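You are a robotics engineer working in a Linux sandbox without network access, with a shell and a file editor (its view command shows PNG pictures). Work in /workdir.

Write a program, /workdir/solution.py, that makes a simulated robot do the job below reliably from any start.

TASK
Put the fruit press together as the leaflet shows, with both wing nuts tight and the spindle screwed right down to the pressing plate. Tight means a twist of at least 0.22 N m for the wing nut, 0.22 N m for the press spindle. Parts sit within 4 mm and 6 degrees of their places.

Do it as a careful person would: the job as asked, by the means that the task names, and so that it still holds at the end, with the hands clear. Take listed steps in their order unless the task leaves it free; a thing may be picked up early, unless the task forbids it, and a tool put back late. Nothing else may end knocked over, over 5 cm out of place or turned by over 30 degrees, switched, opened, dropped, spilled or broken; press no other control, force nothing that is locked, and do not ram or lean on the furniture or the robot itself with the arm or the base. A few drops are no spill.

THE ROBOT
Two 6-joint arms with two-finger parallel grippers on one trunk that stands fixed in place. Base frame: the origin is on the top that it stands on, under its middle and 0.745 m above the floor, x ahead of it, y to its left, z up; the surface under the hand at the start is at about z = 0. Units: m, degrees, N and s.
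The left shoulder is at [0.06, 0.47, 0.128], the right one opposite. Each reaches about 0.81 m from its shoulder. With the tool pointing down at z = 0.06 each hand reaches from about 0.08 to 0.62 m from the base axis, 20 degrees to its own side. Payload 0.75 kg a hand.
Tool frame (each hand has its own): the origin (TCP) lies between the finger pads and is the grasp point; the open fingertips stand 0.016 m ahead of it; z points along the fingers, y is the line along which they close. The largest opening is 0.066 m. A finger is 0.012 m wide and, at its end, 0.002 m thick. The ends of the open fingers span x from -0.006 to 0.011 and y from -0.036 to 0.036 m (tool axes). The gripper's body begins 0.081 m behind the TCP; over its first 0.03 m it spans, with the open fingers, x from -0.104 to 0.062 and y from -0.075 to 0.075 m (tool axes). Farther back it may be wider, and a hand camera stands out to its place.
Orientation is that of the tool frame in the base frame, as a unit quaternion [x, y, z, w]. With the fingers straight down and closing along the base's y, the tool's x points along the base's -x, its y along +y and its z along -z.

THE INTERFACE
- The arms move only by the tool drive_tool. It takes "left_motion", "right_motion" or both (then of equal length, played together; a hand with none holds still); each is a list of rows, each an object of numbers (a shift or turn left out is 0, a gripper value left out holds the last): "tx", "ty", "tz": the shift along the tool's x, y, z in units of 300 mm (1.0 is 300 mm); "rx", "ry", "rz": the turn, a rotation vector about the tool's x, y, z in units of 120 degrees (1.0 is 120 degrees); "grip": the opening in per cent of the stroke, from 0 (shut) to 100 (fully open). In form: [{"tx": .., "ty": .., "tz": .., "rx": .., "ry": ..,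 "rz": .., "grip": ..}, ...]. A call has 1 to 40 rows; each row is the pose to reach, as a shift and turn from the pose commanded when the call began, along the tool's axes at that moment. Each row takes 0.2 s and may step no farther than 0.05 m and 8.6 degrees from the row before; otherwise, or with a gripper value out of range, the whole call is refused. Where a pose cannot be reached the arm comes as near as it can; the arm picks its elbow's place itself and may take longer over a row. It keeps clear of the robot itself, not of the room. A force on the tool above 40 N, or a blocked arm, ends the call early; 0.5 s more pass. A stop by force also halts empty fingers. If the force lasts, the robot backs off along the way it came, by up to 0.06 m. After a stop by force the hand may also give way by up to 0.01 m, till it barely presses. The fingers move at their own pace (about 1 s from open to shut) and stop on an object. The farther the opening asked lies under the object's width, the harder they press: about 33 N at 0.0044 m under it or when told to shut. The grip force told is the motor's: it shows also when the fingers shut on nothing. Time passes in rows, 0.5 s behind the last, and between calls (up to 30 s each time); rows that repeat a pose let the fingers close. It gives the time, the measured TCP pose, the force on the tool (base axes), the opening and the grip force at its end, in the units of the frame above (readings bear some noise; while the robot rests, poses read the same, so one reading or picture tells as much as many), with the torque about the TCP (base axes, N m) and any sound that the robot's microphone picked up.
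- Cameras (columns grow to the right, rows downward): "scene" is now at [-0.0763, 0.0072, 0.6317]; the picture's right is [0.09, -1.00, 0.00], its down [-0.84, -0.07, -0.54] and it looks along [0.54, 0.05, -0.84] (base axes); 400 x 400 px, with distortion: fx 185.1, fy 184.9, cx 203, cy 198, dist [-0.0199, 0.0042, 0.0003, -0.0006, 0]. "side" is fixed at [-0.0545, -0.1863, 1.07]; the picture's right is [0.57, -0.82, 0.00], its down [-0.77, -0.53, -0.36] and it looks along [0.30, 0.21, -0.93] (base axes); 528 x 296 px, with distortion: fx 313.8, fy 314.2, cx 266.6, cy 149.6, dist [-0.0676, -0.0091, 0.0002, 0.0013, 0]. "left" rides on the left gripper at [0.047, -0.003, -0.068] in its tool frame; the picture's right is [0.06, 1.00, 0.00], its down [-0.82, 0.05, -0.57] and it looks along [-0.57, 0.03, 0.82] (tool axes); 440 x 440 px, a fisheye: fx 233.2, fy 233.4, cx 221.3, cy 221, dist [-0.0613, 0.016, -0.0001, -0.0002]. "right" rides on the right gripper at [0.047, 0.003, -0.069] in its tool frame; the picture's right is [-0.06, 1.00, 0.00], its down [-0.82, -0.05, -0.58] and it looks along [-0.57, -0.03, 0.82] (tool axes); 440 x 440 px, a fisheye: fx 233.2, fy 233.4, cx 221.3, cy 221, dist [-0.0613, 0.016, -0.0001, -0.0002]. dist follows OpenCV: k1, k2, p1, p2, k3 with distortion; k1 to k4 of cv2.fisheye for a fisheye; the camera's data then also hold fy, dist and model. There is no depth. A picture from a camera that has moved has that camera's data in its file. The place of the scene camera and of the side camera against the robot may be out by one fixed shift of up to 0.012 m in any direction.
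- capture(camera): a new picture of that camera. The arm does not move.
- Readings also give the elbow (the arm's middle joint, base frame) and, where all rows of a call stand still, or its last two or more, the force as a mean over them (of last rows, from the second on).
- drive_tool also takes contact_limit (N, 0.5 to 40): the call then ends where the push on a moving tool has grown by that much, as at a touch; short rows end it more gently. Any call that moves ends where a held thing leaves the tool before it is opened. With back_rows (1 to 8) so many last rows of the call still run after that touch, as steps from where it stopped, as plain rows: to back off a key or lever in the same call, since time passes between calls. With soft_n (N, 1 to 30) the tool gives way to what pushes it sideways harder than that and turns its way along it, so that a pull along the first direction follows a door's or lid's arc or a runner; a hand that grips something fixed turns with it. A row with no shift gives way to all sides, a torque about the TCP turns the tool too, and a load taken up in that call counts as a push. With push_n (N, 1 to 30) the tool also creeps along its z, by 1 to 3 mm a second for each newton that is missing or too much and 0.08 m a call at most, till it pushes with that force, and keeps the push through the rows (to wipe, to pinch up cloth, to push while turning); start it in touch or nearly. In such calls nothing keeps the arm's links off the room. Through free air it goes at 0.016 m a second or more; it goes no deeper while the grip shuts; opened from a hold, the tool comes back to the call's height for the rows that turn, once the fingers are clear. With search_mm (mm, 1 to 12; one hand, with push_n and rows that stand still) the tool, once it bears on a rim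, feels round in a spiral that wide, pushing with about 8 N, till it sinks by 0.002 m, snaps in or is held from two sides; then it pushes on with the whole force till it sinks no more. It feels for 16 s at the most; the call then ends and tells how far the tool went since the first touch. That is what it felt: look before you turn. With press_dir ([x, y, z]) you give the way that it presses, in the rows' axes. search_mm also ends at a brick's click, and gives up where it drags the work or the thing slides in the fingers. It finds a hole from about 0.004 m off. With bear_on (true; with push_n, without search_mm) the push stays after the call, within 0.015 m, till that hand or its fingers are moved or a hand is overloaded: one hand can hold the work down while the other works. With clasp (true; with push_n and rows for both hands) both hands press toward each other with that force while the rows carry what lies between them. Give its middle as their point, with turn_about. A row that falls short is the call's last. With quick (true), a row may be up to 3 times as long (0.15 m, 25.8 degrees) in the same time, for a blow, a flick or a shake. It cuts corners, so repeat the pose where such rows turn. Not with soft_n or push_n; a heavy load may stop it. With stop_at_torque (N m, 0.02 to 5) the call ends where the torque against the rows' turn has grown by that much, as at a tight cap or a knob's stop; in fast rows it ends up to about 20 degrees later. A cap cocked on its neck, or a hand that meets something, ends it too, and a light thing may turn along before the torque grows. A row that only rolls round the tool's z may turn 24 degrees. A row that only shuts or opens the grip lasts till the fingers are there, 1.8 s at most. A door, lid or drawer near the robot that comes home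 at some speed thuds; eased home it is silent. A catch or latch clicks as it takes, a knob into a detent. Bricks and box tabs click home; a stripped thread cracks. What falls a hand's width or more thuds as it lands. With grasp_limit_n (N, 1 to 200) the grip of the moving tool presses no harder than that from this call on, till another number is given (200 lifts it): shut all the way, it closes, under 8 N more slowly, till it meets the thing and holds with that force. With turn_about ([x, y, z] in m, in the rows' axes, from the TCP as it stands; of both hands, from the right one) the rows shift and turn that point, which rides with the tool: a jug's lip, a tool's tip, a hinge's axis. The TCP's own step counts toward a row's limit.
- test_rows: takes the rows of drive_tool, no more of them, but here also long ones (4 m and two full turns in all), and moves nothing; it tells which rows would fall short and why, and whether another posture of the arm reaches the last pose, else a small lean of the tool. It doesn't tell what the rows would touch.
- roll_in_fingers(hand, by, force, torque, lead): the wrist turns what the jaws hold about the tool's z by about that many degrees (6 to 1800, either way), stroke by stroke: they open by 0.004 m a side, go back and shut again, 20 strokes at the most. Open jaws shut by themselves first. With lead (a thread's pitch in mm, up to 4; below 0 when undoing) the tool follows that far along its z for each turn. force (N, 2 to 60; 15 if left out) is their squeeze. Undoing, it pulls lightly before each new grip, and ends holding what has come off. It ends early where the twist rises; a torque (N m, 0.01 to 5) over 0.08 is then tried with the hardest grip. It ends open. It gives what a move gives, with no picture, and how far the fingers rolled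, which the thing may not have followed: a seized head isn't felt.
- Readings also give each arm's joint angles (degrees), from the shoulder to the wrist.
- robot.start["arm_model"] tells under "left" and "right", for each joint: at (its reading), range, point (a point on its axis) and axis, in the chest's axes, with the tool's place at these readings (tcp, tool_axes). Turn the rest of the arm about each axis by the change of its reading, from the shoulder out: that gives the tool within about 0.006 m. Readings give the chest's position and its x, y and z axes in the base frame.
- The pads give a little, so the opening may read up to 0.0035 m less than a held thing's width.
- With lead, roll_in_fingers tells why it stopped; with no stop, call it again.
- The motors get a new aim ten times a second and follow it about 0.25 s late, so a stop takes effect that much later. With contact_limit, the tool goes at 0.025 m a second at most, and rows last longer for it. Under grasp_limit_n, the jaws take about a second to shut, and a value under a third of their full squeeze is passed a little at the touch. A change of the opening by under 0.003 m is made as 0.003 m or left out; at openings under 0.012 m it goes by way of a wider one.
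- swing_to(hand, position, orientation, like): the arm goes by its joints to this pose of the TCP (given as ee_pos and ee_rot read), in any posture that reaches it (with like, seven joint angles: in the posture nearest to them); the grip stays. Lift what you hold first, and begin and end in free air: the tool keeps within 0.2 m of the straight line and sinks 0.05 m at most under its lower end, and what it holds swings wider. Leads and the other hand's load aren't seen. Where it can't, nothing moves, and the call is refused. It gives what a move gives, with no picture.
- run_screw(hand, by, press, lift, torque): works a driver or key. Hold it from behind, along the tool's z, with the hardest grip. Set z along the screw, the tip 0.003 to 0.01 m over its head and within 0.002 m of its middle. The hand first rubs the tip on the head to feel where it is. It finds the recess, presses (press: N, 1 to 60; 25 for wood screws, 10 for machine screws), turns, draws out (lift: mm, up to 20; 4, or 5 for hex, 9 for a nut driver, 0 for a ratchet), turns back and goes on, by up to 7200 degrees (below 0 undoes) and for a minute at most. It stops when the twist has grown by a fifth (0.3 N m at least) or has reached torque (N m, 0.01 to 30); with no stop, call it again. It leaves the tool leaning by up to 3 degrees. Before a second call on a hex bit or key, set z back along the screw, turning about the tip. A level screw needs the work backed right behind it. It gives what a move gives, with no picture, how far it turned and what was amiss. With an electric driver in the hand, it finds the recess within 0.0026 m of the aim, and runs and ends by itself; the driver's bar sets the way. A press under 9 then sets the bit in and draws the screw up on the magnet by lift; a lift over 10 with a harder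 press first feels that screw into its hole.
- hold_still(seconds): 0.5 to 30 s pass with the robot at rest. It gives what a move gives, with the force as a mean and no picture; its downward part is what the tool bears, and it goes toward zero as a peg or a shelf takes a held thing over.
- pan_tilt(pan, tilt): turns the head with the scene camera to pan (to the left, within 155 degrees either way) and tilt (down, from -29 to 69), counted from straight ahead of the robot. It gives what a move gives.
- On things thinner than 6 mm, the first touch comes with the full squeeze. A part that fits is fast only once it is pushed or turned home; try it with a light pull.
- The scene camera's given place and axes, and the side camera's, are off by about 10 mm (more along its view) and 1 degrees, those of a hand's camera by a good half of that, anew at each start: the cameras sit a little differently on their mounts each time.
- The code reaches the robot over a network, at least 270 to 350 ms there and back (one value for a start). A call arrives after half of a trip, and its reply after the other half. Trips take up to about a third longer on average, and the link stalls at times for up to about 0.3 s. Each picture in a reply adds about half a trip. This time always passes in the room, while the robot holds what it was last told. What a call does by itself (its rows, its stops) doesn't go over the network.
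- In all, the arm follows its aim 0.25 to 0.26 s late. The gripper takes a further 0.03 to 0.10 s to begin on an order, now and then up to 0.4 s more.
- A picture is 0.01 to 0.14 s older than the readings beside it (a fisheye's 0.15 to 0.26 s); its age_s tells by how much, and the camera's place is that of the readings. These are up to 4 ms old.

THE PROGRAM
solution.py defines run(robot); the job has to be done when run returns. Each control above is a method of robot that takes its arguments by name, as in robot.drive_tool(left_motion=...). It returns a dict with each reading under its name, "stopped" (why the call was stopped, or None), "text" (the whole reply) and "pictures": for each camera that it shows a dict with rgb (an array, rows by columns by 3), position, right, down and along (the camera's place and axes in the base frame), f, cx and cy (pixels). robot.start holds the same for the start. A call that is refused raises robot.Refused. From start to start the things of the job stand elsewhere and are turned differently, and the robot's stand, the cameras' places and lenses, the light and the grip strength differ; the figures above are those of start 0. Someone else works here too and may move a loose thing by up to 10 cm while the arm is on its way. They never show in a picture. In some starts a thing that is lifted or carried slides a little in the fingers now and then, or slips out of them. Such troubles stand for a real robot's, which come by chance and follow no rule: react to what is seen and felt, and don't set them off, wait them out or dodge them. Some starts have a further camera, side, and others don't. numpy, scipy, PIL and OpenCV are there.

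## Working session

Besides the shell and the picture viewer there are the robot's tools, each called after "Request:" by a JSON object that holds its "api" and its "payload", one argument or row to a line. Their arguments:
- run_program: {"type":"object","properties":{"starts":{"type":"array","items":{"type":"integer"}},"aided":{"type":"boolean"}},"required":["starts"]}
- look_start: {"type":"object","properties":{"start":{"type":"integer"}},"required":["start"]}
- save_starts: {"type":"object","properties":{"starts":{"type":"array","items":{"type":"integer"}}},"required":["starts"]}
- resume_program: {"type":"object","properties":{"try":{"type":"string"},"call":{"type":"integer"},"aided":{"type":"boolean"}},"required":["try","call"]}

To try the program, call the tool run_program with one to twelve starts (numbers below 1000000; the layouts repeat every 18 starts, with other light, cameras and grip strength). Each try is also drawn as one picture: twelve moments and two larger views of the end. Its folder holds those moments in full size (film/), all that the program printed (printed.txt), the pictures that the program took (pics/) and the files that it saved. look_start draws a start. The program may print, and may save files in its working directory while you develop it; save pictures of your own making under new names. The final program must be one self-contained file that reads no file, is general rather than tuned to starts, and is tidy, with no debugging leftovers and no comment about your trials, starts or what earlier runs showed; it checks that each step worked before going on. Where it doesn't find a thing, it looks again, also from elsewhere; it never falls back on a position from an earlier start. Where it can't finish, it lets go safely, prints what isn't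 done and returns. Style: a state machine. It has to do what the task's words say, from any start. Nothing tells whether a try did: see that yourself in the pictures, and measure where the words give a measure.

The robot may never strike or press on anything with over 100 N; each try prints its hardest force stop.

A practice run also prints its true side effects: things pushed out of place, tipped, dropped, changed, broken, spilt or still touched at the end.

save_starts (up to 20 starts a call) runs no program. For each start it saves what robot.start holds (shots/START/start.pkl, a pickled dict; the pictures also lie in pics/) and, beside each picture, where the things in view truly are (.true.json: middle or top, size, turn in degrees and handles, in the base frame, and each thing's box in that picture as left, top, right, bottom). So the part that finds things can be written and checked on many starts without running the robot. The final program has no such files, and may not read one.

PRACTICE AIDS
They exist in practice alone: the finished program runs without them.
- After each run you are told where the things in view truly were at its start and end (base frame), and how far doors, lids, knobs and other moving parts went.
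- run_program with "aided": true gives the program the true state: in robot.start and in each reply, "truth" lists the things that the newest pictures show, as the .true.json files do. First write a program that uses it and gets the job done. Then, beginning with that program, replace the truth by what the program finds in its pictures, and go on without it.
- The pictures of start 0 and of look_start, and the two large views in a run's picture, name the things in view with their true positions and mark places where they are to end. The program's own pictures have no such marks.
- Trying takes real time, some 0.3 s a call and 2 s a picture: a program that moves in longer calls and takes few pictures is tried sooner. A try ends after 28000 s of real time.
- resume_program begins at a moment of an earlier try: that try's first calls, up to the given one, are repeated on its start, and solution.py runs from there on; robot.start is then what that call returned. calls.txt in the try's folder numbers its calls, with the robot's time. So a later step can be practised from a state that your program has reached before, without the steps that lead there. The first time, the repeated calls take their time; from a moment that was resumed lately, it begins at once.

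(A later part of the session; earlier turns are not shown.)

```bash
cd /workdir; cat src/h_plan.py src/i_eyes.py
```

```text
# ------------------------------------------------------------------ planning

DOWN = turn(Y, 180)
PAD, TIP = np.array([4, 0, 8]) * MM, np.array([4, 0, 11]) * MM  # points between the fingertips, in the tool's frame
STANDOFF, HOVER, PLAY = 0.045, 0.014, 0.010  # from a grip to its approach, over a rim, and of the open fingers round a thing
REGRASP = 14.0  # what it costs to put a thing down and take it anew
COMFORT = np.array([10, 10, 26, 10, 12, 15])  # degrees that each joint should stay from its limits

Hold = namedtuple('Hold', 'cost width T arm', defaults=[None])
Seat = namedtuple('Seat', 'holder place rim')
Thread = namedtuple('Thread', 'pitch end width closing height pad')
Part = namedtuple('Part', 'holds turns rests wobble shakes thread', defaults=[(0,), None])


def grasp(point, closing, lean=0.0, roll=0.0, pad=PAD):
    """A tool pose from above with its pads at a point (mm); `closing` is the heading of the line on which they close.

    A positive lean lowers the camera's side."""
    return shift(np.array(point) * MM) @ turn(Z, closing - 90) @ DOWN @ turn(Y, -lean) @ turn(X, roll) @ shift(-pad)


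def sideways(point, lean):
    """A tool pose for a thing that lies on its side, closing along the thing's axis."""
    return shift(np.array(point) * MM) @ turn(X, 90) @ grasp((0, 0, 0), 90, lean, pad=TIP)


def lying(axis, deg, height, middle):
    return up(height * MM) @ turn(axis, deg) @ up(-middle * MM)


def turns(count):
    return [turn(Z, 360 * k / count) for k in range(count)]


def seat_pose(seat):
    return seat.holder.T @ seat.place if seat.holder else seat.place


UPRIGHT = np.eye(4)
# How each part is held, how many turns leave it the same, how it rests, and how far (mm, degrees) it may lie askew in the fingers.
PARTS = {
    'stave': Part([Hold(abs(lean - 15) / 8 + 2 * (lean < 0), 0.0106, grasp((0, 0, STAVE_LENGTH - 11), 90, lean))
                   for lean in (-20, -10, 0, 8, 15, 22, 30, 38)], 2, [], (1.5, 1, 1, 0.6, 1.5, 1)),
    'hoop': Part([Hold(abs(lean - 10) / 8, 0.016, grasp((63.2, 0, 14), 0, lean)) for lean in (0, 10, 20)],
                 12, [UPRIGHT], (1, 1, 1, 1, 1, 0.5), (0, 0.002, 0.004)),
    'plate': Part([Hold(abs(lean - 25) / 8, 0.026, grasp((0, 0, PLATE_HEIGHT - 6), 0, lean)) for lean in (15, 25, 35, 42)],
                  12, [UPRIGHT], (1, 1, 1, 2, 2, 0.5)),
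    'beam': Part([Hold(abs(lean - 30) / 8, 0.030, grasp((0, 0, 12.5), 90, lean)) for lean in (0, 10, 20, 30, 36)],
                 2, [UPRIGHT], (1.5, 0.7, 0.7, 0.7, 1, 1), (0, 0.002, 0.004)),
    'nut': Part([Hold(abs(lean) / 25, 0.041, grasp((0, 0, 20.5), 0, lean, pad=TIP))
                 for lean in (-140, -125, -108, -90, -75, -60, -48, -38, -20, 0, 20, 35, 57, 66, 78, 90, 108, 124)] +
                [Hold(6, 0.012, sideways((0, 0, 6), lean)) for lean in (-30, -15, 0, 15, 30, 45)],
                2, [lying(X, 90, 9, 9), UPRIGHT], (1, 1, 1, 3, 3, 3), (0, 0.0015), Thread(0.00125, POST_TOP + BEAM_HEIGHT, 0.040, 0, 21.4, 0.002 * Z)),
    'spindle': Part([Hold(abs(abs(lean) - 55) / 14 + abs(z - 40) / 10 + 3 * (lean < 0), 0.011, grasp((0, 0, z), 0, lean, pad=TIP))
                     for z in (22, 38, 50) for lean in (-120, -102, -85, 53, 60, 70, 85, 102, 116)] +
                    [Hold(4, 0.015, sideways((x, 0, 76), lean)) for x in (-22, 22) for lean in (-20, 0, 20, 36)],
                    2, [lying(X, -85.5, 8.5, 38)], (1.5, 1, 1, 2, 2, 3), (0, 0.002),
                    Thread(0.004, PLATE_FLOOR + PLATE_HEIGHT, 0.020, 90, 76, -0.012 * Z)),
}


class Planner:
    """Chooses the arm, the hold and the places by which a thing gets to its seat at the least cost."""

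    def __init__(self, world, arms):
        self.world, self.arms = world, arms

    def strain(self, arm, angles, openings, skip):
        """The cost of each run of postures: it grows as room and joint travel run short, and is infinite without them."""
        cost = np.full(len(angles), np.inf)
        good = easy(angles).all(1) & (np.ptp(angles, axis=1).max(1) < 90)
        if good.any():
            q = angles[good]
            room = self.world.clearance(arm, q, openings, 0.012, skip).min(1) / MM
            travel = np.minimum(q.min(1) - LIMITS[0], LIMITS[1] - q.max(1))
            cost[good] = np.where(room > 0, 12 - room, np.inf) + 0.25 * np.maximum(COMFORT - travel, 0).sum(1)
        return cost

    def costs(self, thing, poses, rims, holds):
        """What it costs to take the thing from each pose, or to leave it there (rows), with each hold (columns)."""
        lifts, columns = np.array([up(rim + HOVER) for rim in rims]), []
        for hold in holds:
            T = np.array(poses) @ hold.T
            angles = hold.arm.chain.joints(np.stack([T, lifts @ T, T, T @ up(-STANDOFF / 2), T @ up(-STANDOFF)], 1))
            columns.append(self.strain(hold.arm, angles, hold.width + PLAY * np.array([0, 0, 1, 1, 1]), [thing]))
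        return np.array(columns).T

    def holds(self, thing):
        part = PARTS[thing.kind]
        return [hold._replace(T=S @ hold.T, arm=arm) for arm in self.arms for hold in part.holds for S in turns(part.turns)]

    def spots(self, thing):
        """Free seats on the table and in the racks where the thing can wait."""
        if thing.kind == 'stave':
            return [Seat(rack, place @ S, 0.016) for rack in self.world.all('rack') for place in SLOTS for S in turns(2)
                    if all(gap(rider.T, rack.T @ place)[0] > 0.02 for rider in rack.riders)]
        grid = np.array([(x, y, 0.005) for x in np.arange(0.14, 0.52, 0.03) for y in np.arange(-0.39, 0.4, 0.03)])
        room, seats, skin = self.world.distance(grid, 0.11, [thing]), [], thing.skin()
        for _ in range(9):
            middle = grid[room.argmax()]
            room[norm(grid - middle, axis=1) < 0.09] = -1
            seats += [Seat(None, placed(*middle[:2]) @ S @ rest, 0) for rest in PARTS[thing.kind].rests for S in turns(12)]
        room = self.world.distance(np.array([apply(seat.place, skin) for seat in seats]), 0.03, [thing]).min(1)
        return [seat for seat, free in zip(seats, room) if free > 0.02]

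    def prospects(self, thing, goals, spots):
        """The cost still to come after putting the thing on each seat, and after lifting it with each hold."""
        seats, holds = goals + spots, self.holds(thing)
        costs = self.costs(thing, [seat_pose(seat) for seat in seats], [seat.rim for seat in seats], holds)
        after = np.r_[np.zeros(len(goals)), np.full(len(spots), np.inf)]
        for _ in range(3):
            lifted = (after[:, None] + costs).min(0) + [hold.cost for hold in holds]
            after[len(goals):] = (costs[len(goals):] + lifted).min(1) + REGRASP
        return after, lifted

    def pick(self, things, goals, noise):
        """Which of the things to take, and how; noise stirs the choice, for another try."""
        for detours in (False, True):
            choices = []
            for thing in things:
                holds, lifted = self.holds(thing), self.prospects(thing, goals, self.spots(thing) if detours else [])[1]
                total = self.costs(thing, [thing.T], [0.016], holds)[0] + lifted
                choices += zip(total + noise * np.random.default_rng(int(noise)).random(len(holds)), [thing] * len(holds), holds)
            cost, thing, hold = min(choices, key=lambda choice: choice[0])
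            if cost < REGRASP + noise:
                break
        log('PICK', thing.kind, thing.middle / MM, 'cost', cost, 'detours', detours, hold.arm.hand, 'hold %.1f' % hold.cost, 'lean %.0f' % (angle(hold.T[:3, 2], -Z) * np.sign(-hold.T[2, 0])), hold.arm.chain.joints(thing.T @ hold.T))  # dev
        if np.isinf(cost):
            raise Setback('no way to take the ' + thing.kind)
        return thing, hold

    def put(self, arm, goals):
        """Where the arm is to put what it holds: on one of the goals, or else on a spot from which they can be reached."""
        thing, hold = arm.held, Hold(0, arm.width, arm.grasp, arm)
        for detours in (False, True):
            spots = self.spots(thing) if detours else []
            seats = goals + spots
            after = np.minimum(self.prospects(thing, goals, spots)[0], 1000) if goals else 0
            total = self.costs(thing, [seat_pose(seat) for seat in seats], [seat.rim for seat in seats], [hold])[:, 0] + after if seats else [np.inf]
            if min(total) < REGRASP:
                break
        log('PUT', thing.kind, 'cost', float(min(total)), 'goal' if np.argmin(total) < len(goals) else 'spot', seat_pose(seats[np.argmin(total)])[:3, 3] / MM, arm.chain.joints(seat_pose(seats[np.argmin(total)]) @ arm.grasp))  # dev
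        if np.isinf(min(total)):
            raise Setback('nowhere to put the ' + thing.kind)
        return seats[np.argmin(total)]

    def screw_holds(self, thing, tilts):
        thread = PARTS[thing.kind].thread
        return [Hold(abs(lean) / 4 + abs(roll) / 2, thread.width, S @ grasp((0, 0, thread.height), thread.closing, lean, roll, thread.pad))
                for lean, roll in tilts for S in turns(2)]

    def entry(self, thing):
        """The arm that is to turn a screw, and the hold by which its open fingers come round it."""
        arm = min(self.arms, key=lambda arm: norm(arm.chain.shoulder[:2] - thing.T[:2, 3]))
        holds = self.screw_holds(thing, [(lean, roll) for lean in (0, -10, 10, -20, 20, 30) for roll in (0, -7, 7, -14, 14)])
        poses = np.array([[thing.T @ hold.T @ up(-back) for back in (0, 0.03, 0.06)] for hold in holds])
        total = self.strain(arm, arm.chain.joints(poses), OPEN, [thing, thing.holder]) + [hold.cost for hold in holds]
        if np.isinf(total.min()):
            raise Setback('cannot reach the ' + thing.kind)
        return holds[total.argmin()]._replace(arm=arm)

    def stroke(self, arm, thing):
        """The hold that turns a screw farthest in one go, and how far that is."""
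        holds = self.screw_holds(thing, [(0, 0), (7, 0), (-7, 0), (14, 0), (-14, 0), (0, 6), (0, -6)] + row((-8, 8), -5, 5))
        sweeps = np.arange(-5, 186, 5)
        angles = arm.chain.joints(np.array([[thing.T @ turn(Z, -sweep) @ hold.T for sweep in sweeps] for hold in holds]))
        good = easy(angles) & (angles[..., 2] > 27)
        good[:, 1:] &= abs(np.diff(angles, axis=1)).max(2) < 30
        sweep = sweeps[np.maximum(np.cumprod(good, 1).sum(1) - 2, 0)]
        best = np.argmax(sweep - 8 * np.array([hold.cost for hold in holds]))
        if sweep[best] < 20:
            raise Setback('cannot turn the ' + thing.kind)
        return holds[best], sweep[best]


# ------------------------------------------------------- reaching and looking

MATCHES = 0.42  # the share of a thing's edges that a picture has to meet
# How far (mm, degrees) a thing at rest may be from where it was last seen.
SPREAD = {'base': (1.5, 1.5, 0.4, 0.1, 0.1, 0.6), 'rack': (4, 4, 0.5, 0.2, 0.2, 1.5), 'stave': (3, 3, 0.4, 0.5, 0.5, 2),
          'hoop': (3, 3, 0.4, 0.2, 0.2, 0.01), 'plate': (3, 3, 0.4, 0.2, 0.2, 0.01), 'beam': (3, 3, 0.5, 0.2, 0.2, 1.5),
          'block': (3, 3, 0.5, 0.2, 0.2, 5), 'nut': (2, 2, 0.5, 3, 3, 7), 'spindle': (2, 2, 0.7, 3, 3, 4)}
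TABLE_CELLS = np.array(row((0.2, 0.47), -0.39, -0.13, 0.13, 0.39))


class Eyes:
    """Moving the arms through free air, and finding things with their cameras."""

    def __init__(self, robot):
        self.robot = robot
        self.arms = Arm(robot, 'left'), Arm(robot, 'right')
        self.world, self.base = World(self.arms), None

    def travel(self, arm, T, opening=None):
        goal = arm.chain.joints(T)
        if not np.isfinite(goal).all():
            raise Setback('out of reach')
        arm.through(self.world.route(arm, goal, max(opening or 0, arm.opening)), grip=opening)

    def park(self, arm):
        T = shift([0.27, 1.06 * arm.chain.shoulder[1], 0.27]) @ DOWN
        if gap(arm.T, T)[0] > 0.04:
            self.travel(arm, T)

    def go(self, arm, T, opening=None):
        """Take a tool to a pose, with the other arm out of its way."""
        self.park(self.arms[arm is self.arms[0]])
        self.travel(arm, T, opening)

    def vantages(self, arm, target, distance, tilts=(0, 20, 40), room=0.03):
        """Joint angles from which the hand's camera sees a point from this far."""
        poses = [shift(target) @ turn(Z, around) @ turn(Y, tilt) @ S @ DOWN @ shift([-0.03, 0, 0.068 - distance])
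                 for tilt in tilts for around in range(0, 360 if tilt else 1, 30) for S in turns(12)]
        angles = arm.chain.joints(np.array(poses))
        angles = angles[easy(angles) & (angles[:, 2] > 25) & np.all(abs(angles[:, 3:]) < [80, 117, 160], 1)]
        load = apply(inv(arm.grasp), arm.held.skin()) if arm.held else np.zeros((0, 3))
        return angles[self.world.clearance(arm, angles, OPEN, 2 * room, load=load) > room]

    def face(self, target, distance, anew=False):
        """A hand camera's view of a point, from nearby, or if `anew` from another side than the hand is on."""
        for arm in sorted(self.arms, key=lambda arm: norm(arm.chain.shoulder - target) + 0.3 * bool(arm.held)):
            angles = self.vantages(arm, target, distance)
            if len(angles):
                poses = arm.chain.tool(angles)
                cost = norm((angles - arm.q) * [1, 1, 1, 1, 1, 0.4], axis=1) + 2 * abs(np.degrees(np.arccos(-poses[:, 2, 2].clip(-1, 1))) - 20)
                cost -= 1500 * anew * np.minimum(norm((poses @ arm.mount - arm.T @ arm.mount)[:, :3, 3], axis=1), 0.15)
                self.go(arm, poses[cost.argmin()], None if arm.held else OPEN)
                return arm.look()
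        raise Setback('nowhere to look from')

    def refit(self, view, thing, sigma=None, reaches=(16, 3, 2), pivot=None):
        """The thing's pose as the view shows it near the believed one, how well it matches, and whether it is in view."""
        own, shape = (thing.family(), thing.laden()) if thing.kind == 'rack' else ([thing], thing.shape)
        others = [(other.shape, other.T) for other in self.world.things
                  if other.seen and other not in own and norm(other.middle[:2] - thing.middle[:2]) < 0.2]
        pivot = shift(thing.middle) if pivot is None else pivot
        spacing = np.clip(np.ptp(thing.corners, axis=0).max() / norm(thing.middle - view.T[:3, 3]) / 20, 0.007, 0.014)
        T, score, count = fit(view, shape, thing.T, SPREAD[thing.kind] if sigma is None else sigma, reaches, others, pivot, spacing)
        keep_fit(view, thing.kind, thing.T, T, score, sigma=sigma, reaches=reaches, pivot=pivot, spacing=spacing, own=[(o.kind, o.T) for o in own], others=[(o.kind, o.T) for o in self.world.things if o.seen and o not in own and norm(o.middle[:2] - thing.middle[:2]) < 0.2])  # dev
        E = inv(pivot) @ T @ inv(thing.T) @ pivot  # dev
        log('  fit', getattr(view, 'dev', ''), thing.kind, '%.2f n%d' % (score, count), E[:3, 3] / MM, rotvec(E))  # dev
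        return T, score * min(count / 25, 1), count > 40

    def detect(self, view, thing, centre, span):
        """Seek a thing round a point of the table in one view. Tells whether it is there, and if so notes its pose."""
        kind, before, yaw = thing.kind, thing.T, heading(thing.T[:3, 0])
        rivals = [other for other in self.world.things if other.seen and other not in thing.family()
                  and (other.kind in (kind, 'stave') or other in self.base.family())]
        plain = view.without(apply(other.T, hull) for other in rivals for hull in other.hulls)
        bands = {'base': yaw + np.arange(-45, 45, 3).reshape(3, -1), 'rack': [yaw + np.arange(-90, 90, 2)], 'beam': [np.arange(0, 180, 2)]}
        best = 0, before
        for yaws in bands.get(kind, [SOUGHT[kind][1]]):
            score, T = search(plain, kind, centre, (span, span), 0.003, yaws)[0]
            log('  search', view.dev, kind, score, T[:2, 3] / MM)  # dev
            if score > 0.25 and kind in ('nut', 'spindle'):
                score, T = match(plain, thing.shape, [placed(*T[:2, 3]) @ S @ rest for rest in PARTS[kind].rests for S in turns(36)])
                log('  match', score)  # dev
                score -= 0.1
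            if score > 0.25:
                thing.move(T)
                T, score, _ = self.refit(view, thing, np.multiply(SPREAD[kind], 3 if kind == 'base' else 1), (6, 3, 2) if kind == 'nut' else (16, 3, 2))
                best = max(best, (score, T), key=lambda pair: pair[0])
        thing.move(best[1] if best[0] > MATCHES else before)
        return best[0] > MATCHES

    def locate(self, thing):
        """Find a thing where it was last, from two sides, or else anywhere on the table."""
        before, home = thing.middle, thing.middle[:2]
        cells = sorted(TABLE_CELLS, key=lambda cell: norm(cell - home))
        for centre, anew in [(home, False), (home, True)] + [(cell, anew) for cell in cells for anew in (False, True)]:
            if not self.detect(self.face(np.r_[centre, 0.02], 0.27, anew), thing, centre, 0.15):
                continue
            if norm(thing.middle[:2] - centre) < 0.04 or self.detect(self.face(thing.middle, 0.25), thing, thing.middle[:2], 0.03):
                thing.sure = norm(thing.middle - before) < 0.004
                for member in thing.family():
                    member.seen = True
                log('LOCATED', thing.kind, thing.middle / MM, 'yaw %.0f' % heading(thing.T[:3, 0]), 'moved %.1f' % (norm(thing.middle - before) / MM))  # dev
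                return
        raise Setback('cannot find the ' + thing.kind)

    def confirm(self, view, thing, reaches=(16, 3, 2)):
        """The thing's pose as the view shows it; it is to be sought anew if the view has something else there."""
        T, score, shown = self.refit(view, thing, reaches=reaches)
        if score > MATCHES - 0.12 * (thing.kind == 'base'):
            return T
        if shown and not thing.sure:
            thing.seen = False
            raise Setback('the %s is not where it was' % thing.kind)
        return thing.T

    def inspect(self, arm):
        """Look how the held thing lies in the fingers, which it may have slid in. Returns the view."""
        view, thing = arm.look(), arm.held
        thing.T = arm.T @ inv(arm.grasp)
        wobble = np.array(PARTS[thing.kind].wobble)
        fits = [self.refit(view, thing, sigma, pivot=arm.T @ shift(PAD)) for sigma in (wobble, wobble + [3, 0, 4, 0, 5, 0])]
        T, score, _ = fits[int(fits[1][1] > fits[0][1] + 0.03)]
        if score > 0.3:
            thing.T, arm.grasp = T, inv(T) @ arm.T
        return view
```

```bash
cd /workdir; cat src/j_hands.py src/k_job.py
```

```text
# ------------------------------------------------------------------ handling

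DITHER = np.array([(0, 0), (0, 0), (1.5, 0), (-1.5, 0), (0, 1.2), (0, -1.2), (2.8, 0), (-2.8, 0)]) * MM
SNUG, TIGHT = 0.10, 0.34  # N m beyond the twist of a screw that runs free


class Hands(Eyes):
    """Taking, seating and screwing."""

    def __init__(self, robot):
        super().__init__(robot)
        self.planner = Planner(self.world, self.arms)

    def take(self, thing, hold):
        arm = hold.arm
        self.go(arm, thing.T @ hold.T @ up(-STANDOFF), OPEN)
        view, before = arm.look(), thing.middle
        if thing.holder and thing.holder.kind == 'rack':
            thing.holder.move(self.confirm(view, thing.holder))
        thing.T = self.confirm(view, thing)
        if norm(thing.middle - before) > 0.01:
            raise Setback('the %s has moved' % thing.kind)
        T = thing.T @ hold.T
        arm.grip(min(hold.width + 2 * PLAY, OPEN))
        arm.line(T @ up(-STANDOFF / 2), grip=hold.width + PLAY)
        arm.line(T, step=0.008)
        arm.settle(T, PAD, 1.2 * MM, 2)
        arm.grip(0)
        log('  gripped', arm.opening / MM, arm.reply[arm.hand + '_grip_force'], inv(T)[:3] @ arm.T[:, 3] / MM)  # dev
        if not -0.0045 < arm.opening - hold.width < 0.003:
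            thing.seen = False
            raise Setback('missed the ' + thing.kind)
        arm.held, arm.grasp, arm.width = thing, inv(thing.T) @ arm.T, arm.opening + MM
        rise = 0.016 + HOVER if thing.kind != 'plate' or not thing.holder else 0.11
        thing.attach(None)
        thing.sure = False
        arm.line(up(rise) @ arm.T, step=0.012)
        if thing.kind != 'stave':
            self.inspect(arm)

    def lower(self, arm, goal, rim):
        """Let the held thing down to its goal, past a rim that lies this far above it. Tells whether it got there."""
        T, foot = goal @ arm.grasp, inv(arm.grasp)[:3, 3]
        for edge, aim in [(rim, rim - 0.006)] * (rim > 0.009) + [(0 if rim > 0.009 else rim, -0.003)]:
            if edge == rim or rim > 0.05:
                arm.line(up(edge + 0.004) @ T)
                arm.settle(up(edge + 0.004) @ T, foot)
            for shake in PARTS[arm.held.kind].shakes if edge == rim and rim else (0,):
                arm.press(up(aim) @ T, shake)
                log('  lower aim %.1f' % (aim / MM), shake, -arm.miss(T, foot) / MM, arm.reply[arm.hand + '_wrist_force'])  # dev
                if -arm.miss(T, foot)[2] < max(aim + 0.0035, 0.0022):
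                    break
            else:
                return False
        self.inspect(arm)
        log('  lowered', (arm.held.T[:3, 3] - goal[:3, 3]) / MM, 'tilt %.1f' % angle(arm.held.T[:3, 2], goal[:3, 2]))  # dev
        return arm.held.T[2, 3] - goal[2, 3] < 0.003

    def seat(self, arm, seat):
        """Bring the held thing into a seat, aiming by sight and trying round about, and let go of it there."""
        thing, goal = arm.held, seat_pose(seat)
        self.go(arm, up(seat.rim + HOVER) @ goal @ arm.grasp)
        for x, y in DITHER:
            view = self.inspect(arm)
            if seat.holder:
                T = self.confirm(view, seat.holder, (5, 3, 2))
                goal = T @ seat.place
                seat.holder.move(placed(*blend(seat.holder.T, T, 0.4)[:2, 3], heading(blend(seat.holder.T, T, 0.4)[:3, 0]), seat.holder.T[2, 3]))
            if self.lower(arm, goal @ shift([x, y, 0]), seat.rim):
                break
            arm.line(up(seat.rim + HOVER) @ goal @ arm.grasp)
        else:
            raise Setback('the %s does not go in' % thing.kind)
        arm.relax()
        arm.grip(arm.width + 0.006)
        arm.held, thing.T = None, seat_pose(seat)
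        thing.attach(seat.holder)
        arm.line(arm.T @ up(-STANDOFF), step=0.012)
        arm.grip(OPEN)

    def verify(self, arm, thing):
        """Look whether a thing stands where it was let go, from the hand's place and if need be from elsewhere."""
        sigma = np.maximum(SPREAD[thing.kind], [0, 0, 3, 1.5, 1.5, 0])
        for attempt in range(3):
            T, score, _ = self.refit(self.face(thing.middle, 0.2, True) if attempt else arm.look(), thing, sigma)
            if score > MATCHES:
                return T
        thing.attach(None)
        thing.seen = False
        raise Setback('the %s has not stayed' % thing.kind)

    def track(self, arm, thing):
        """See how far a screw has got."""
        T, score, _ = self.refit(arm.look(), thing, (1, 1, 1.5, 0.3, 0.3, 5))
        if score > MATCHES:
            thing.T = level(T)
        return score > MATCHES

    def tighten(self, arm, thing, room, free):
        """Turn a snug screw on in small steps, by `room` degrees at most. Tells whether it got tight."""
        T = arm.T
        for degrees in np.arange(2, room, 2.0):
            arm.follow([arm.chain.joints(about(thing.T[:3, 3], turn(Z, -degrees)) @ T)], free=False)
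            log('  tighten', degrees, 'twist', arm.twist, 'free', free, 'turned %.1f' % -rotvec(arm.T @ inv(T))[2], 'open %.1f' % (arm.opening / MM), arm.reply[arm.hand + '_wrist_force'])  # dev
            if arm.twist > free + TIGHT:
                return True
            if degrees > 14 and arm.twist < free + SNUG / 2:
                break
        return False

    def screw(self, thing):
        """Run a nut or the spindle down its thread, stroke by stroke, until it is tight."""
        thread, hold = PARTS[thing.kind].thread, self.planner.entry(thing)
        arm, twists, unseen = hold.arm, [], 0
        self.go(arm, thing.T @ hold.T @ up(-0.06), OPEN)
        self.track(arm, thing)
        arm.line(thing.T @ hold.T)
        for _ in range(36):
            hold, sweep = self.planner.stroke(arm, thing)
            arm.orbit(thing.T @ hold.T, thread.pad, grip=OPEN)
            unseen = 0 if self.track(arm, thing) else unseen + 1
            arm.settle(thing.T @ hold.T, thread.pad, 1.0 * MM, 2)
            arm.grip(0)
            start, left = arm.T, thing.T[2, 3] - thread.end * MM
            log('STROKE', thing.kind, 'left %.1f' % (left / MM), 'sweep', sweep, 'cost', hold.cost, 'open %.1f' % (arm.opening / MM), arm.q)  # dev
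            if abs(arm.opening - thread.width) > 0.005 or unseen > 3:
                raise Setback('missed the ' + thing.kind)
            step = 7.2 if left > thread.pitch / 2 + 0.002 else 3.0
            snug = arm.swivel(thing.T @ hold.T, thing.T[:3, 3], sweep, thread.pitch * sweep / 360, step, free=False, stop_at_torque=SNUG)
            turned = lambda: wrap(heading(start[:3, 1]) - heading(arm.T[:3, 1]) - 90) + 90
            twists += [] if snug else [arm.twist]
            log('  turned %.1f' % turned(), 'twist', arm.twist, 'dz %.1f' % ((arm.T[2, 3] - start[2, 3]) / MM), arm.reply[arm.hand + '_wrist_force'])  # dev
            free = np.clip(np.median(twists), 0.03, 0.2) if twists else 0.1
            tight = snug and self.tighten(arm, thing, sweep + 5 - turned(), free)
            thing.T = up(-thread.pitch * turned() / 360) @ thing.T @ turn(Z, -turned())
            arm.relax()
            arm.grip(OPEN)
            if tight:
                self.track(arm, thing)
                break
        self.withdraw(arm, thing)
        if not tight or abs(thing.T[2, 3] - thread.end * MM) > 0.003:
            raise Setback('the %s does not run down' % thing.kind)

    def withdraw(self, arm, thing):
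        """Take the open fingers off a screw, leaning them first if the arm is too short to lift them straight."""
        hold = self.planner.entry(thing)
        if not easy(arm.chain.joints(arm.T @ up(-0.06))):
            arm.orbit(thing.T @ hold.T, PARTS[thing.kind].thread.pad)
        arm.line(arm.T @ up(-0.06))


# ----------------------------------------------------------------------- job

NEEDED = ('rack', 'rack', 'hoop', 'plate', 'beam', 'nut', 'nut', 'spindle')
PATIENCE = 8  # setbacks in one step before the job is given up


class Step:
    """One part of the leaflet: which kind goes into which seat of which holder."""

    def __init__(self, name, kind, holder, place, rim, count):
        self.name, self.kind, self.holder, self.rim = name, kind, holder, rim * MM
        self.places = [place @ S for S in turns(count)]
        self.thing, self.done, self.setbacks = None, False, 0


def leaflet():
    """The steps in the leaflet's order: the left staves, the right ones, hoop, plate, beam, wing nuts and spindle."""
    at = lambda x, z, yaw=0: placed(x * MM, 0, yaw, z * MM)
    steps = [Step('stave %d' % (k + 1), 'stave', 'base', turn(Z, 30 * k) @ at(SOCKET_RING, SOCKET_FLOOR, 90), SOCKET_TOP - SOCKET_FLOOR, 2)
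             for k in range(12)]
    steps += [Step('hoop', 'hoop', 'base', at(0, HOOP_SEAT, 15), 11, 12), Step('pressing plate', 'plate', 'base', at(0, PLATE_FLOOR), 99, 12),
              Step('beam', 'beam', 'base', at(0, POST_TOP, 90), STUD_TOP - POST_TOP, 2)]
    steps += [Step(name, 'nut', 'beam', at(x, BEAM_HEIGHT + 7.6), 4, 24) for name, x in (('first wing nut', POST), ('second wing nut', -POST))]
    return steps + [Step('spindle', 'spindle', 'beam', at(0, BEAM_HEIGHT - 4), 4, 24)]


class Job(Hands):
    """The state machine. Each state is a method that returns the next one."""

    def __init__(self, robot):
        super().__init__(robot)
        self.steps = leaflet()
        self.step, self.calibrated = self.steps[0], False

    def run(self, state=None):
        state = state or self.choose
        while state:
            try:
                state = state()
            except (Setback, self.robot.Refused) as trouble:
                log('SETBACK', self.step.name, state.__name__, trouble)  # dev
                self.step.setbacks += 1
                self.trouble = trouble
                state = self.recover

    def choose(self):
        if not self.base:
            return self.survey
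        if not self.calibrated:
            return self.calibrate
        self.step = next((step for step in self.steps if not step.done), None)
        if not self.step:
            return self.finish
        checkpoint(self, self.step)  # dev
        if self.missing():
            return self.find
        if any(arm.held for arm in self.arms):
            return self.place
        return self.wind if self.step.thing else self.pick

    def missing(self):
        return [thing for thing in self.world.things if thing.shape and not thing.seen and not thing.holder]

    def goals(self):
        holder = self.world.all(self.step.holder)[0]
        return [Seat(holder, place, self.step.rim) for place in self.step.places]

    def survey(self):
        """Learn how the hand cameras sit, clear the view, and get the lay of the table from the head's camera."""
        for arm in self.arms:
            arm.line(up(max(0.29 - arm.T[2, 3], MM)) @ shift(-0.1 * (arm.T[:3, 3] - arm.chain.shoulder) * [1, 1, 0]) @ arm.T, step=0.03, grip=OPEN)
            picture = self.robot.capture(camera=arm.hand)['pictures'][arm.hand]
            arm.mount = arm.finger_view = fit_mount(picture, MOUNTS[arm.hand], arm.opening)[0]
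            self.park(arm)
        found = []
        for pan, tilt in ((0, 62), (0, 52), (12, 60), (-12, 60)):
            self.robot.pan_tilt(pan=pan, tilt=tilt)
            more = survey(View(self.robot.capture(camera='scene')['pictures']['scene']))
            found += [(kind, T) for kind, T, _ in more if all(kind != other or gap(T, U)[0] > 0.05 for other, U in found)]
            kinds = [kind for kind, _ in found]
            if all(kinds.count(kind) >= SOUGHT[kind][0] for kind in ('base', 'rack', 'hoop', 'plate', 'beam', 'leaflet')):
                break
        if 'base' not in kinds:
            raise Setback('cannot find the base')
        for kind, T in found:
            log('SURVEY', kind, T[:2, 3] / MM, heading(T[:3, 0]))  # dev
            if len(self.world.all(kind)) < SOUGHT[kind][0]:
                self.world.add(kind, T)
        self.base = self.world.all('base')[0]
        for kind in NEEDED:
            if len(self.world.all(kind)) < NEEDED.count(kind):
                self.world.add(kind, self.base.T)
        for rack in self.world.all('rack'):
            for place in SLOTS:
                self.world.add('stave', rack.T @ place).attach(rack)
        return self.calibrate

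    def calibrate(self):
        """Look at the base from all round with each hand, and learn from that where the hands truly are."""
        sightings, base, yaw = [], self.base, heading(self.base.T[:3, 0])
        for arm in self.arms:
            angles = self.vantages(arm, base.T[:3, 3] + 0.04 * Z, 0.27, (0, 15, 30), 0.04)
            spread, chosen = angles * [2, 2, 2, 1, 1, 0.5], [norm(angles - arm.q, axis=1).argmin()]
            while len(chosen) < 6 + self.step.setbacks:
                chosen.append(norm(spread[:, None] - spread[chosen], axis=2).min(1).argmax())
            for q in sorted(angles[chosen], key=lambda q: q[5]):
                self.go(arm, arm.chain.tool(q))
                view = arm.look()
                T = search(view, 'base', base.T[:2, 3], (0.05, 0.05), 0.002, yaw + np.arange(-12, 13, 3))[0][1]
                T, score, _ = fit(view, base.shape, T, [10, 10, 10, 2.5, 2.5, 4], (8, 5, 3, 2, 2), pivot=T @ up(0.04))
                keep_fit(view, 'base', T, T, score)  # dev
                log('gauge', arm.hand, q, score)  # dev
                if score > 0.45:
                    sightings.append((arm, arm.read, inv(view.T) @ T))
        if any(sum(seer is arm for seer, _, _ in sightings) < 4 for arm in self.arms):
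            self.locate(base)
            raise Setback('cannot see the base well')
        T, share = calibrate(sightings, base.T)
        if share < 0.75:
            raise Setback('the views of the base disagree')
        correction = shift(T[:3, 3] - base.T[:3, 3])
        for thing in self.world.things:
            if thing.kind not in ('mast', 'shoulder'):
                thing.T = correction @ thing.T
        base.T, base.seen, self.calibrated = T, True, True
        return self.choose

    def find(self):
        """Look closely at the nearest of the things whose place is not known for sure."""
        arm = min(self.arms, key=lambda arm: abs(arm.T[1, 3]))
        small = lambda thing: thing.kind in ('nut', 'spindle')
        thing = min(self.missing(), key=lambda thing: (small(thing), norm(thing.middle - arm.T[:3, 3])))
        self.locate(thing)
        return self.choose

    def pick(self):
        loose = [thing for thing in self.world.all(self.step.kind) if all(thing is not step.thing for step in self.steps)]
        if len(loose) > 6:
            loose = sorted(loose, key=lambda thing: -thing.T[1, 3])[:-6]
        self.take(*self.planner.pick(loose, self.goals(), 3.0 * self.step.setbacks))
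        return self.place

    def place(self):
        arm, goals = next(arm for arm in self.arms if arm.held), self.goals()
        thing, seat = arm.held, self.planner.put(arm, goals)
        self.seat(arm, seat)
        thing.T, aim = self.verify(arm, thing), thing.T
        log('PLACED', self.step.name, (thing.T[:3, 3] - aim[:3, 3]) / MM, 'tilt %.1f' % angle(thing.T[:3, 2], aim[:3, 2]), 'clock', arm.reply['clock'])  # dev
        if any(seat is goal for goal in goals):
            if gap(thing.T, aim)[0] > 0.0035 or angle(thing.T[:3, 2], aim[:3, 2]) > 5:
                raise Setback('the %s sits askew' % thing.kind)
            self.step.thing, self.step.done = thing, not PARTS[thing.kind].thread
        return self.choose

    def wind(self):
        self.step.thing.T = level(self.step.thing.T)
        self.screw(self.step.thing)
        log('TIGHT', self.step.name, self.step.thing.T[:3, 3] / MM)  # dev
        self.step.done = True
        return self.choose

    def recover(self):
        """Note what has left the fingers, and get them clear of whatever they are at."""
        for arm in self.arms:
            if arm.held and arm.opening < arm.width - 0.004:
                arm.held.T, arm.held.seen = placed(*apply(arm.T, PAD)[:2]), False
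                arm.held = None
            with suppress(Setback, self.robot.Refused):
                if self.world.clearance(arm, arm.q, arm.opening, 0.02) < 0.015 or arm.held:
                    if not arm.held:
                        arm.grip(min(arm.opening + PLAY, OPEN))
                    arm.line(up(0.025) @ arm.T if arm.held else arm.T @ up(-STANDOFF))
        return self.choose if self.step.setbacks < PATIENCE else self.give_up

    def give_up(self):
        for arm in self.arms:
            with suppress(Setback, self.robot.Refused):
                if arm.held:
                    self.seat(arm, self.planner.put(arm, []))
        print('Stopped: %s. Not done: %s.' % (self.trouble, ', '.join(step.name for step in self.steps if not step.done)))
        return self.finish

    def finish(self):
        for arm in self.arms:
            with suppress(Setback, self.robot.Refused):
                self.park(arm)
        log('FINISH', [step.name for step in self.steps if not step.done], 'setbacks', sum(step.setbacks for step in self.steps), 'clock', max(arm.reply['clock'] for arm in self.arms))  # dev


def run(robot):
    Job(robot).run()
```

```bash
cd /workdir; cat tools/build.py tools/env.py tools/st1.py tools/sh2.py tools/show.py; ls dev runs; cat dev/*head* 2>/dev/null | head -80
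```

```text
import sys,glob,re
src=''.join(open(f).read() for f in sorted(glob.glob('/workdir/src/[a-z]_*.py')))
if sys.argv[1:]==['final']:
    src=''.join(l for l in src.splitlines(True) if not l.rstrip().endswith('# dev'))
else:
    src+='\n'+open('/workdir/dev/devhead.py').read()+''.join('\n'+open('/workdir/dev/'+f+'.py').read() for f in sys.argv[1:])
    src+='''
_run = run
def run(robot):
    try: _run(Counted(robot))
    except Exception:
        import traceback; log(traceback.format_exc()); print(traceback.format_exc()[-600:])
    finally: dev_dump()
'''
compile(src,'solution.py','exec'); open('/workdir/solution.py','w').write(src); print(len(src.splitlines()),'lines')
import sys,os,time,pickle,glob
os.environ['OMP_NUM_THREADS']='1'; os.environ['OPENBLAS_NUM_THREADS']='1'
sys.path.insert(0,'/workdir/tools')
from mont import mont
for _f in sorted(glob.glob('/workdir/src/[a-z]_*.py')): exec(compile(open(_f).read(),_f,'exec'))
np.set_printoptions(precision=2,suppress=True,linewidth=200)
def load(run,st=None,name='shots'):
    return pickle.load(open(glob.glob(f'/workdir/runs/{run:03d}_start{"*" if st is None else st}/{name}.pkl')[0],'rb'))
def draw(v,objs,k=3,crop=None,size=None,raw=False):
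    im=np.uint8(np.clip(255*np.clip(v.img*[1,.85,.7]*.62,0,9)**.7,0,255))[...,::-1]; im=cv2.resize(im,None,fx=k,fy=k,interpolation=cv2.INTER_CUBIC); U=[]
    for m,T in objs:
        E=outline(m,v,inv(v.T)@T,spacing=.03/k); u=v.see(apply(T,E['P'])); ok=sample(v.valid,u)>.5; U.append(u[ok])
        for p,sl in zip((u[ok]+.5)*k-.5,E['rim'][ok]):
            if not raw: cv2.circle(im,tuple(int(a*8) for a in p),7,(0,0,255) if sl else (255,128,0),-1,cv2.LINE_AA,3)
    if size:
        c=(U[0].min(0)+U[0].max(0))/2 if len(U[0]) else (220,150); l,t=np.clip(np.array(c)-np.array(size)/2,0,np.array(v.img.shape[1::-1])-size); crop=(l,t,l+size[0],t+size[1])
    if crop: l,t,r,b=crop; im=im[int(t*k):int(t*k)+int((b-t)*k),int(l*k):int(l*k)+int((r-l)*k)]
    return im
def ray(v,uv):
    from scipy.optimize import least_squares
    r=least_squares(lambda x:v.project(np.r_[x,1])-uv,[0,0]).x; return v.T[:3,:3]@unit(np.r_[r,1])
def on_z(v,uv,z):
    d=ray(v,uv); return v.T[:3,3]+d*(z-v.T[2,3])/d[2]
exec(open('/workdir/dev/devhead.py').read())
from show import *
rows=[]
for st in (0,3,4,9,15):
    S=load(14,st)
    for i,s in enumerate(S):
        F=s['fits']
        if len(F)==3 and F[0]['kind']=='stave' and S[i-1]['open']>.05:
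            v=view_of(s); T0=F[0]['T0']; pv=s['T']@shift(PAD); out=[]
            for EDGE_WORTH_,sig,re in ((1000,(1.5,1,1,.6,1.5,1),(16,3,2)),(8,(1.5,1,1,.6,1.5,1),(16,3,2)),(8,(1.5,1,1,.6,1.5,1),(8,5,3,2)),(8,(4.5,1,5,.6,6.5,1),(16,3,2))):
                outline.__globals__['EDGE_WORTH']=EDGE_WORTH_
                T,sc,n=fit(v,SHAPES['stave'],T0,sig,re,(),pv)
                out+=[*(T0[:3,:3].T@(T[:3,3]-T0[:3,3])/MM*[np.sign(T0[:3,0]@s['T'][:3,0]),np.sign(T0[:3,1]@s['T'][:3,1]),1]),sc]
            rows.append(out); print(st,i,np.array(out))
R=np.array(rows); print(R.mean(0)); print(R.std(0))
"""sh2.py run start k crop idx:fit ... : raw picture beside chosen fits"""
from show import *
a=sys.argv; S=load(int(a[1]),int(a[2])); k=float(a[3]); crop=tuple(map(int,a[4].split(','))); im=[]; lab=[]
for w in a[5:]:
    i,js=w.split(':'); s=S[int(i)]; v=view_of(s)
    objs=[] if not js else [(SHAPES[s['fits'][int(j[0])]['kind']],s['fits'][int(j[0])]['T0' if j[1:] else 'T']) for j in js.split(',')]
    im.append(draw(v,objs,k,crop)); lab.append(w)
mont(im,'/workdir/v/a.png',len(im),1,labels=lab)
"""show.py run start k cols crop|- raw idx...  : draw shots with their fits"""
from env import *
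def view_of(s):
    v=View(s['pic'],s['T']@s['mount']); v.hide_fingers(s['fv'],s['open']); return v
if __name__=='__main__':
    a=sys.argv; S=load(int(a[1]),int(a[2])); k=float(a[3]); crop=None if a[5]=='-' else tuple(map(int,a[5].split(','))); im=[]; idx=list(map(int,a[7:]))
    for i in idx:
        s=S[i]; v=view_of(s); last={}
        for f in s['fits']: last[(f['kind'],tuple(np.round(f['T'][:2,3]/.03)))]=f
        im.append(draw(v,[(SHAPES[f['kind']],f['T']) for f in last.values()],k,crop,raw=a[6]=='1'))
    mont(im,'/workdir/v/a.png',int(a[4]),1,labels=[str(i) for i in idx])
dev:
devhead.py
e1.py
e2.py
e3.py
e4.py
e5.py
e6.py
e7.py
lib0.py
mesh0.py
nutlib.py
x1.py
x2.py

runs:
002_start1
003_start0
004_start0
005_start0
006_start0
006_start1
006_start2
006_start3
007_start0
007_start2
008_start0
008_start2
009_start0
009_start4
010_start1
010_start15
010_start2
010_start3
010_start5
010_start6
010_start8
010_start9
011_start15
012_start15
013_start15
014_start0
014_start15
014_start3
014_start4
014_start5
014_start9
import os, sys, time, pickle
LOG = open('log.txt', 'a') if os.path.exists('printed.txt') else sys.stdout
REC, SHOTS = [], []
def log(*a):
    with np.printoptions(precision=2, suppress=True, linewidth=220):
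        print(*[round(v, 3) if isinstance(v, float) else v for v in a], file=LOG, flush=True)
def keep_shot(arm, picture):
    SHOTS.append(dict(pic=picture, hand=arm.hand, T=arm.T, q=arm.q, mount=arm.mount, fv=arm.finger_view, open=arm.opening, clock=arm.reply['clock'], fits=[]))
    return len(SHOTS) - 1
def keep_fit(view, kind, T0, T, score, **kw):
    if hasattr(view, 'dev'): SHOTS[view.dev]['fits'].append(dict(kind=kind, T0=T0, T=T, score=score, **kw))
def dev_dump():
    pickle.dump(SHOTS, open('shots.pkl', 'wb')); pickle.dump(REC, open('rec.pkl', 'wb'))
import types
class Counted:
    def __init__(s, robot, n=0): s.r, s.n, s.start, s.Refused = robot, n, robot.start, robot.Refused
    def __getattr__(s, name):
        def call(**k):
            out = getattr(s.r, name)(**k); s.n += 1
            text = out.get('text', '')
            for line in text.splitlines():
                if any(w in line.lower() for w in ('sound', 'heard', 'click', 'thud', 'crack', 'slip', 'left the')): log('TEXT', s.n, line[:200])
            return out
        return call
    def __reduce__(s): return (int, (s.n,))
def _module():
    m = types.ModuleType(__name__); m.__dict__.update(globals()); sys.modules[__name__] = m
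def checkpoint(job, step):
    name = step.name.replace(' ', '_') + ('_wind' if step.thing else '')
    if not isinstance(job.robot, Counted) or name in CPS: return
    CPS.add(name); _module(); job.trouble = None; pickle.dump(job, open('cp_%s.pkl' % name, 'wb')); log('CHECKPOINT', name, 'call', job.robot.n, 'clock', max(a.reply['clock'] for a in job.arms))
CPS = set()
def restore(robot, path):
    _module(); job = pickle.load(open('/workdir/runs/' + path, 'rb')); robot.n = job.robot; job.robot = robot
    for a in job.arms: a.robot = robot
    return job
```

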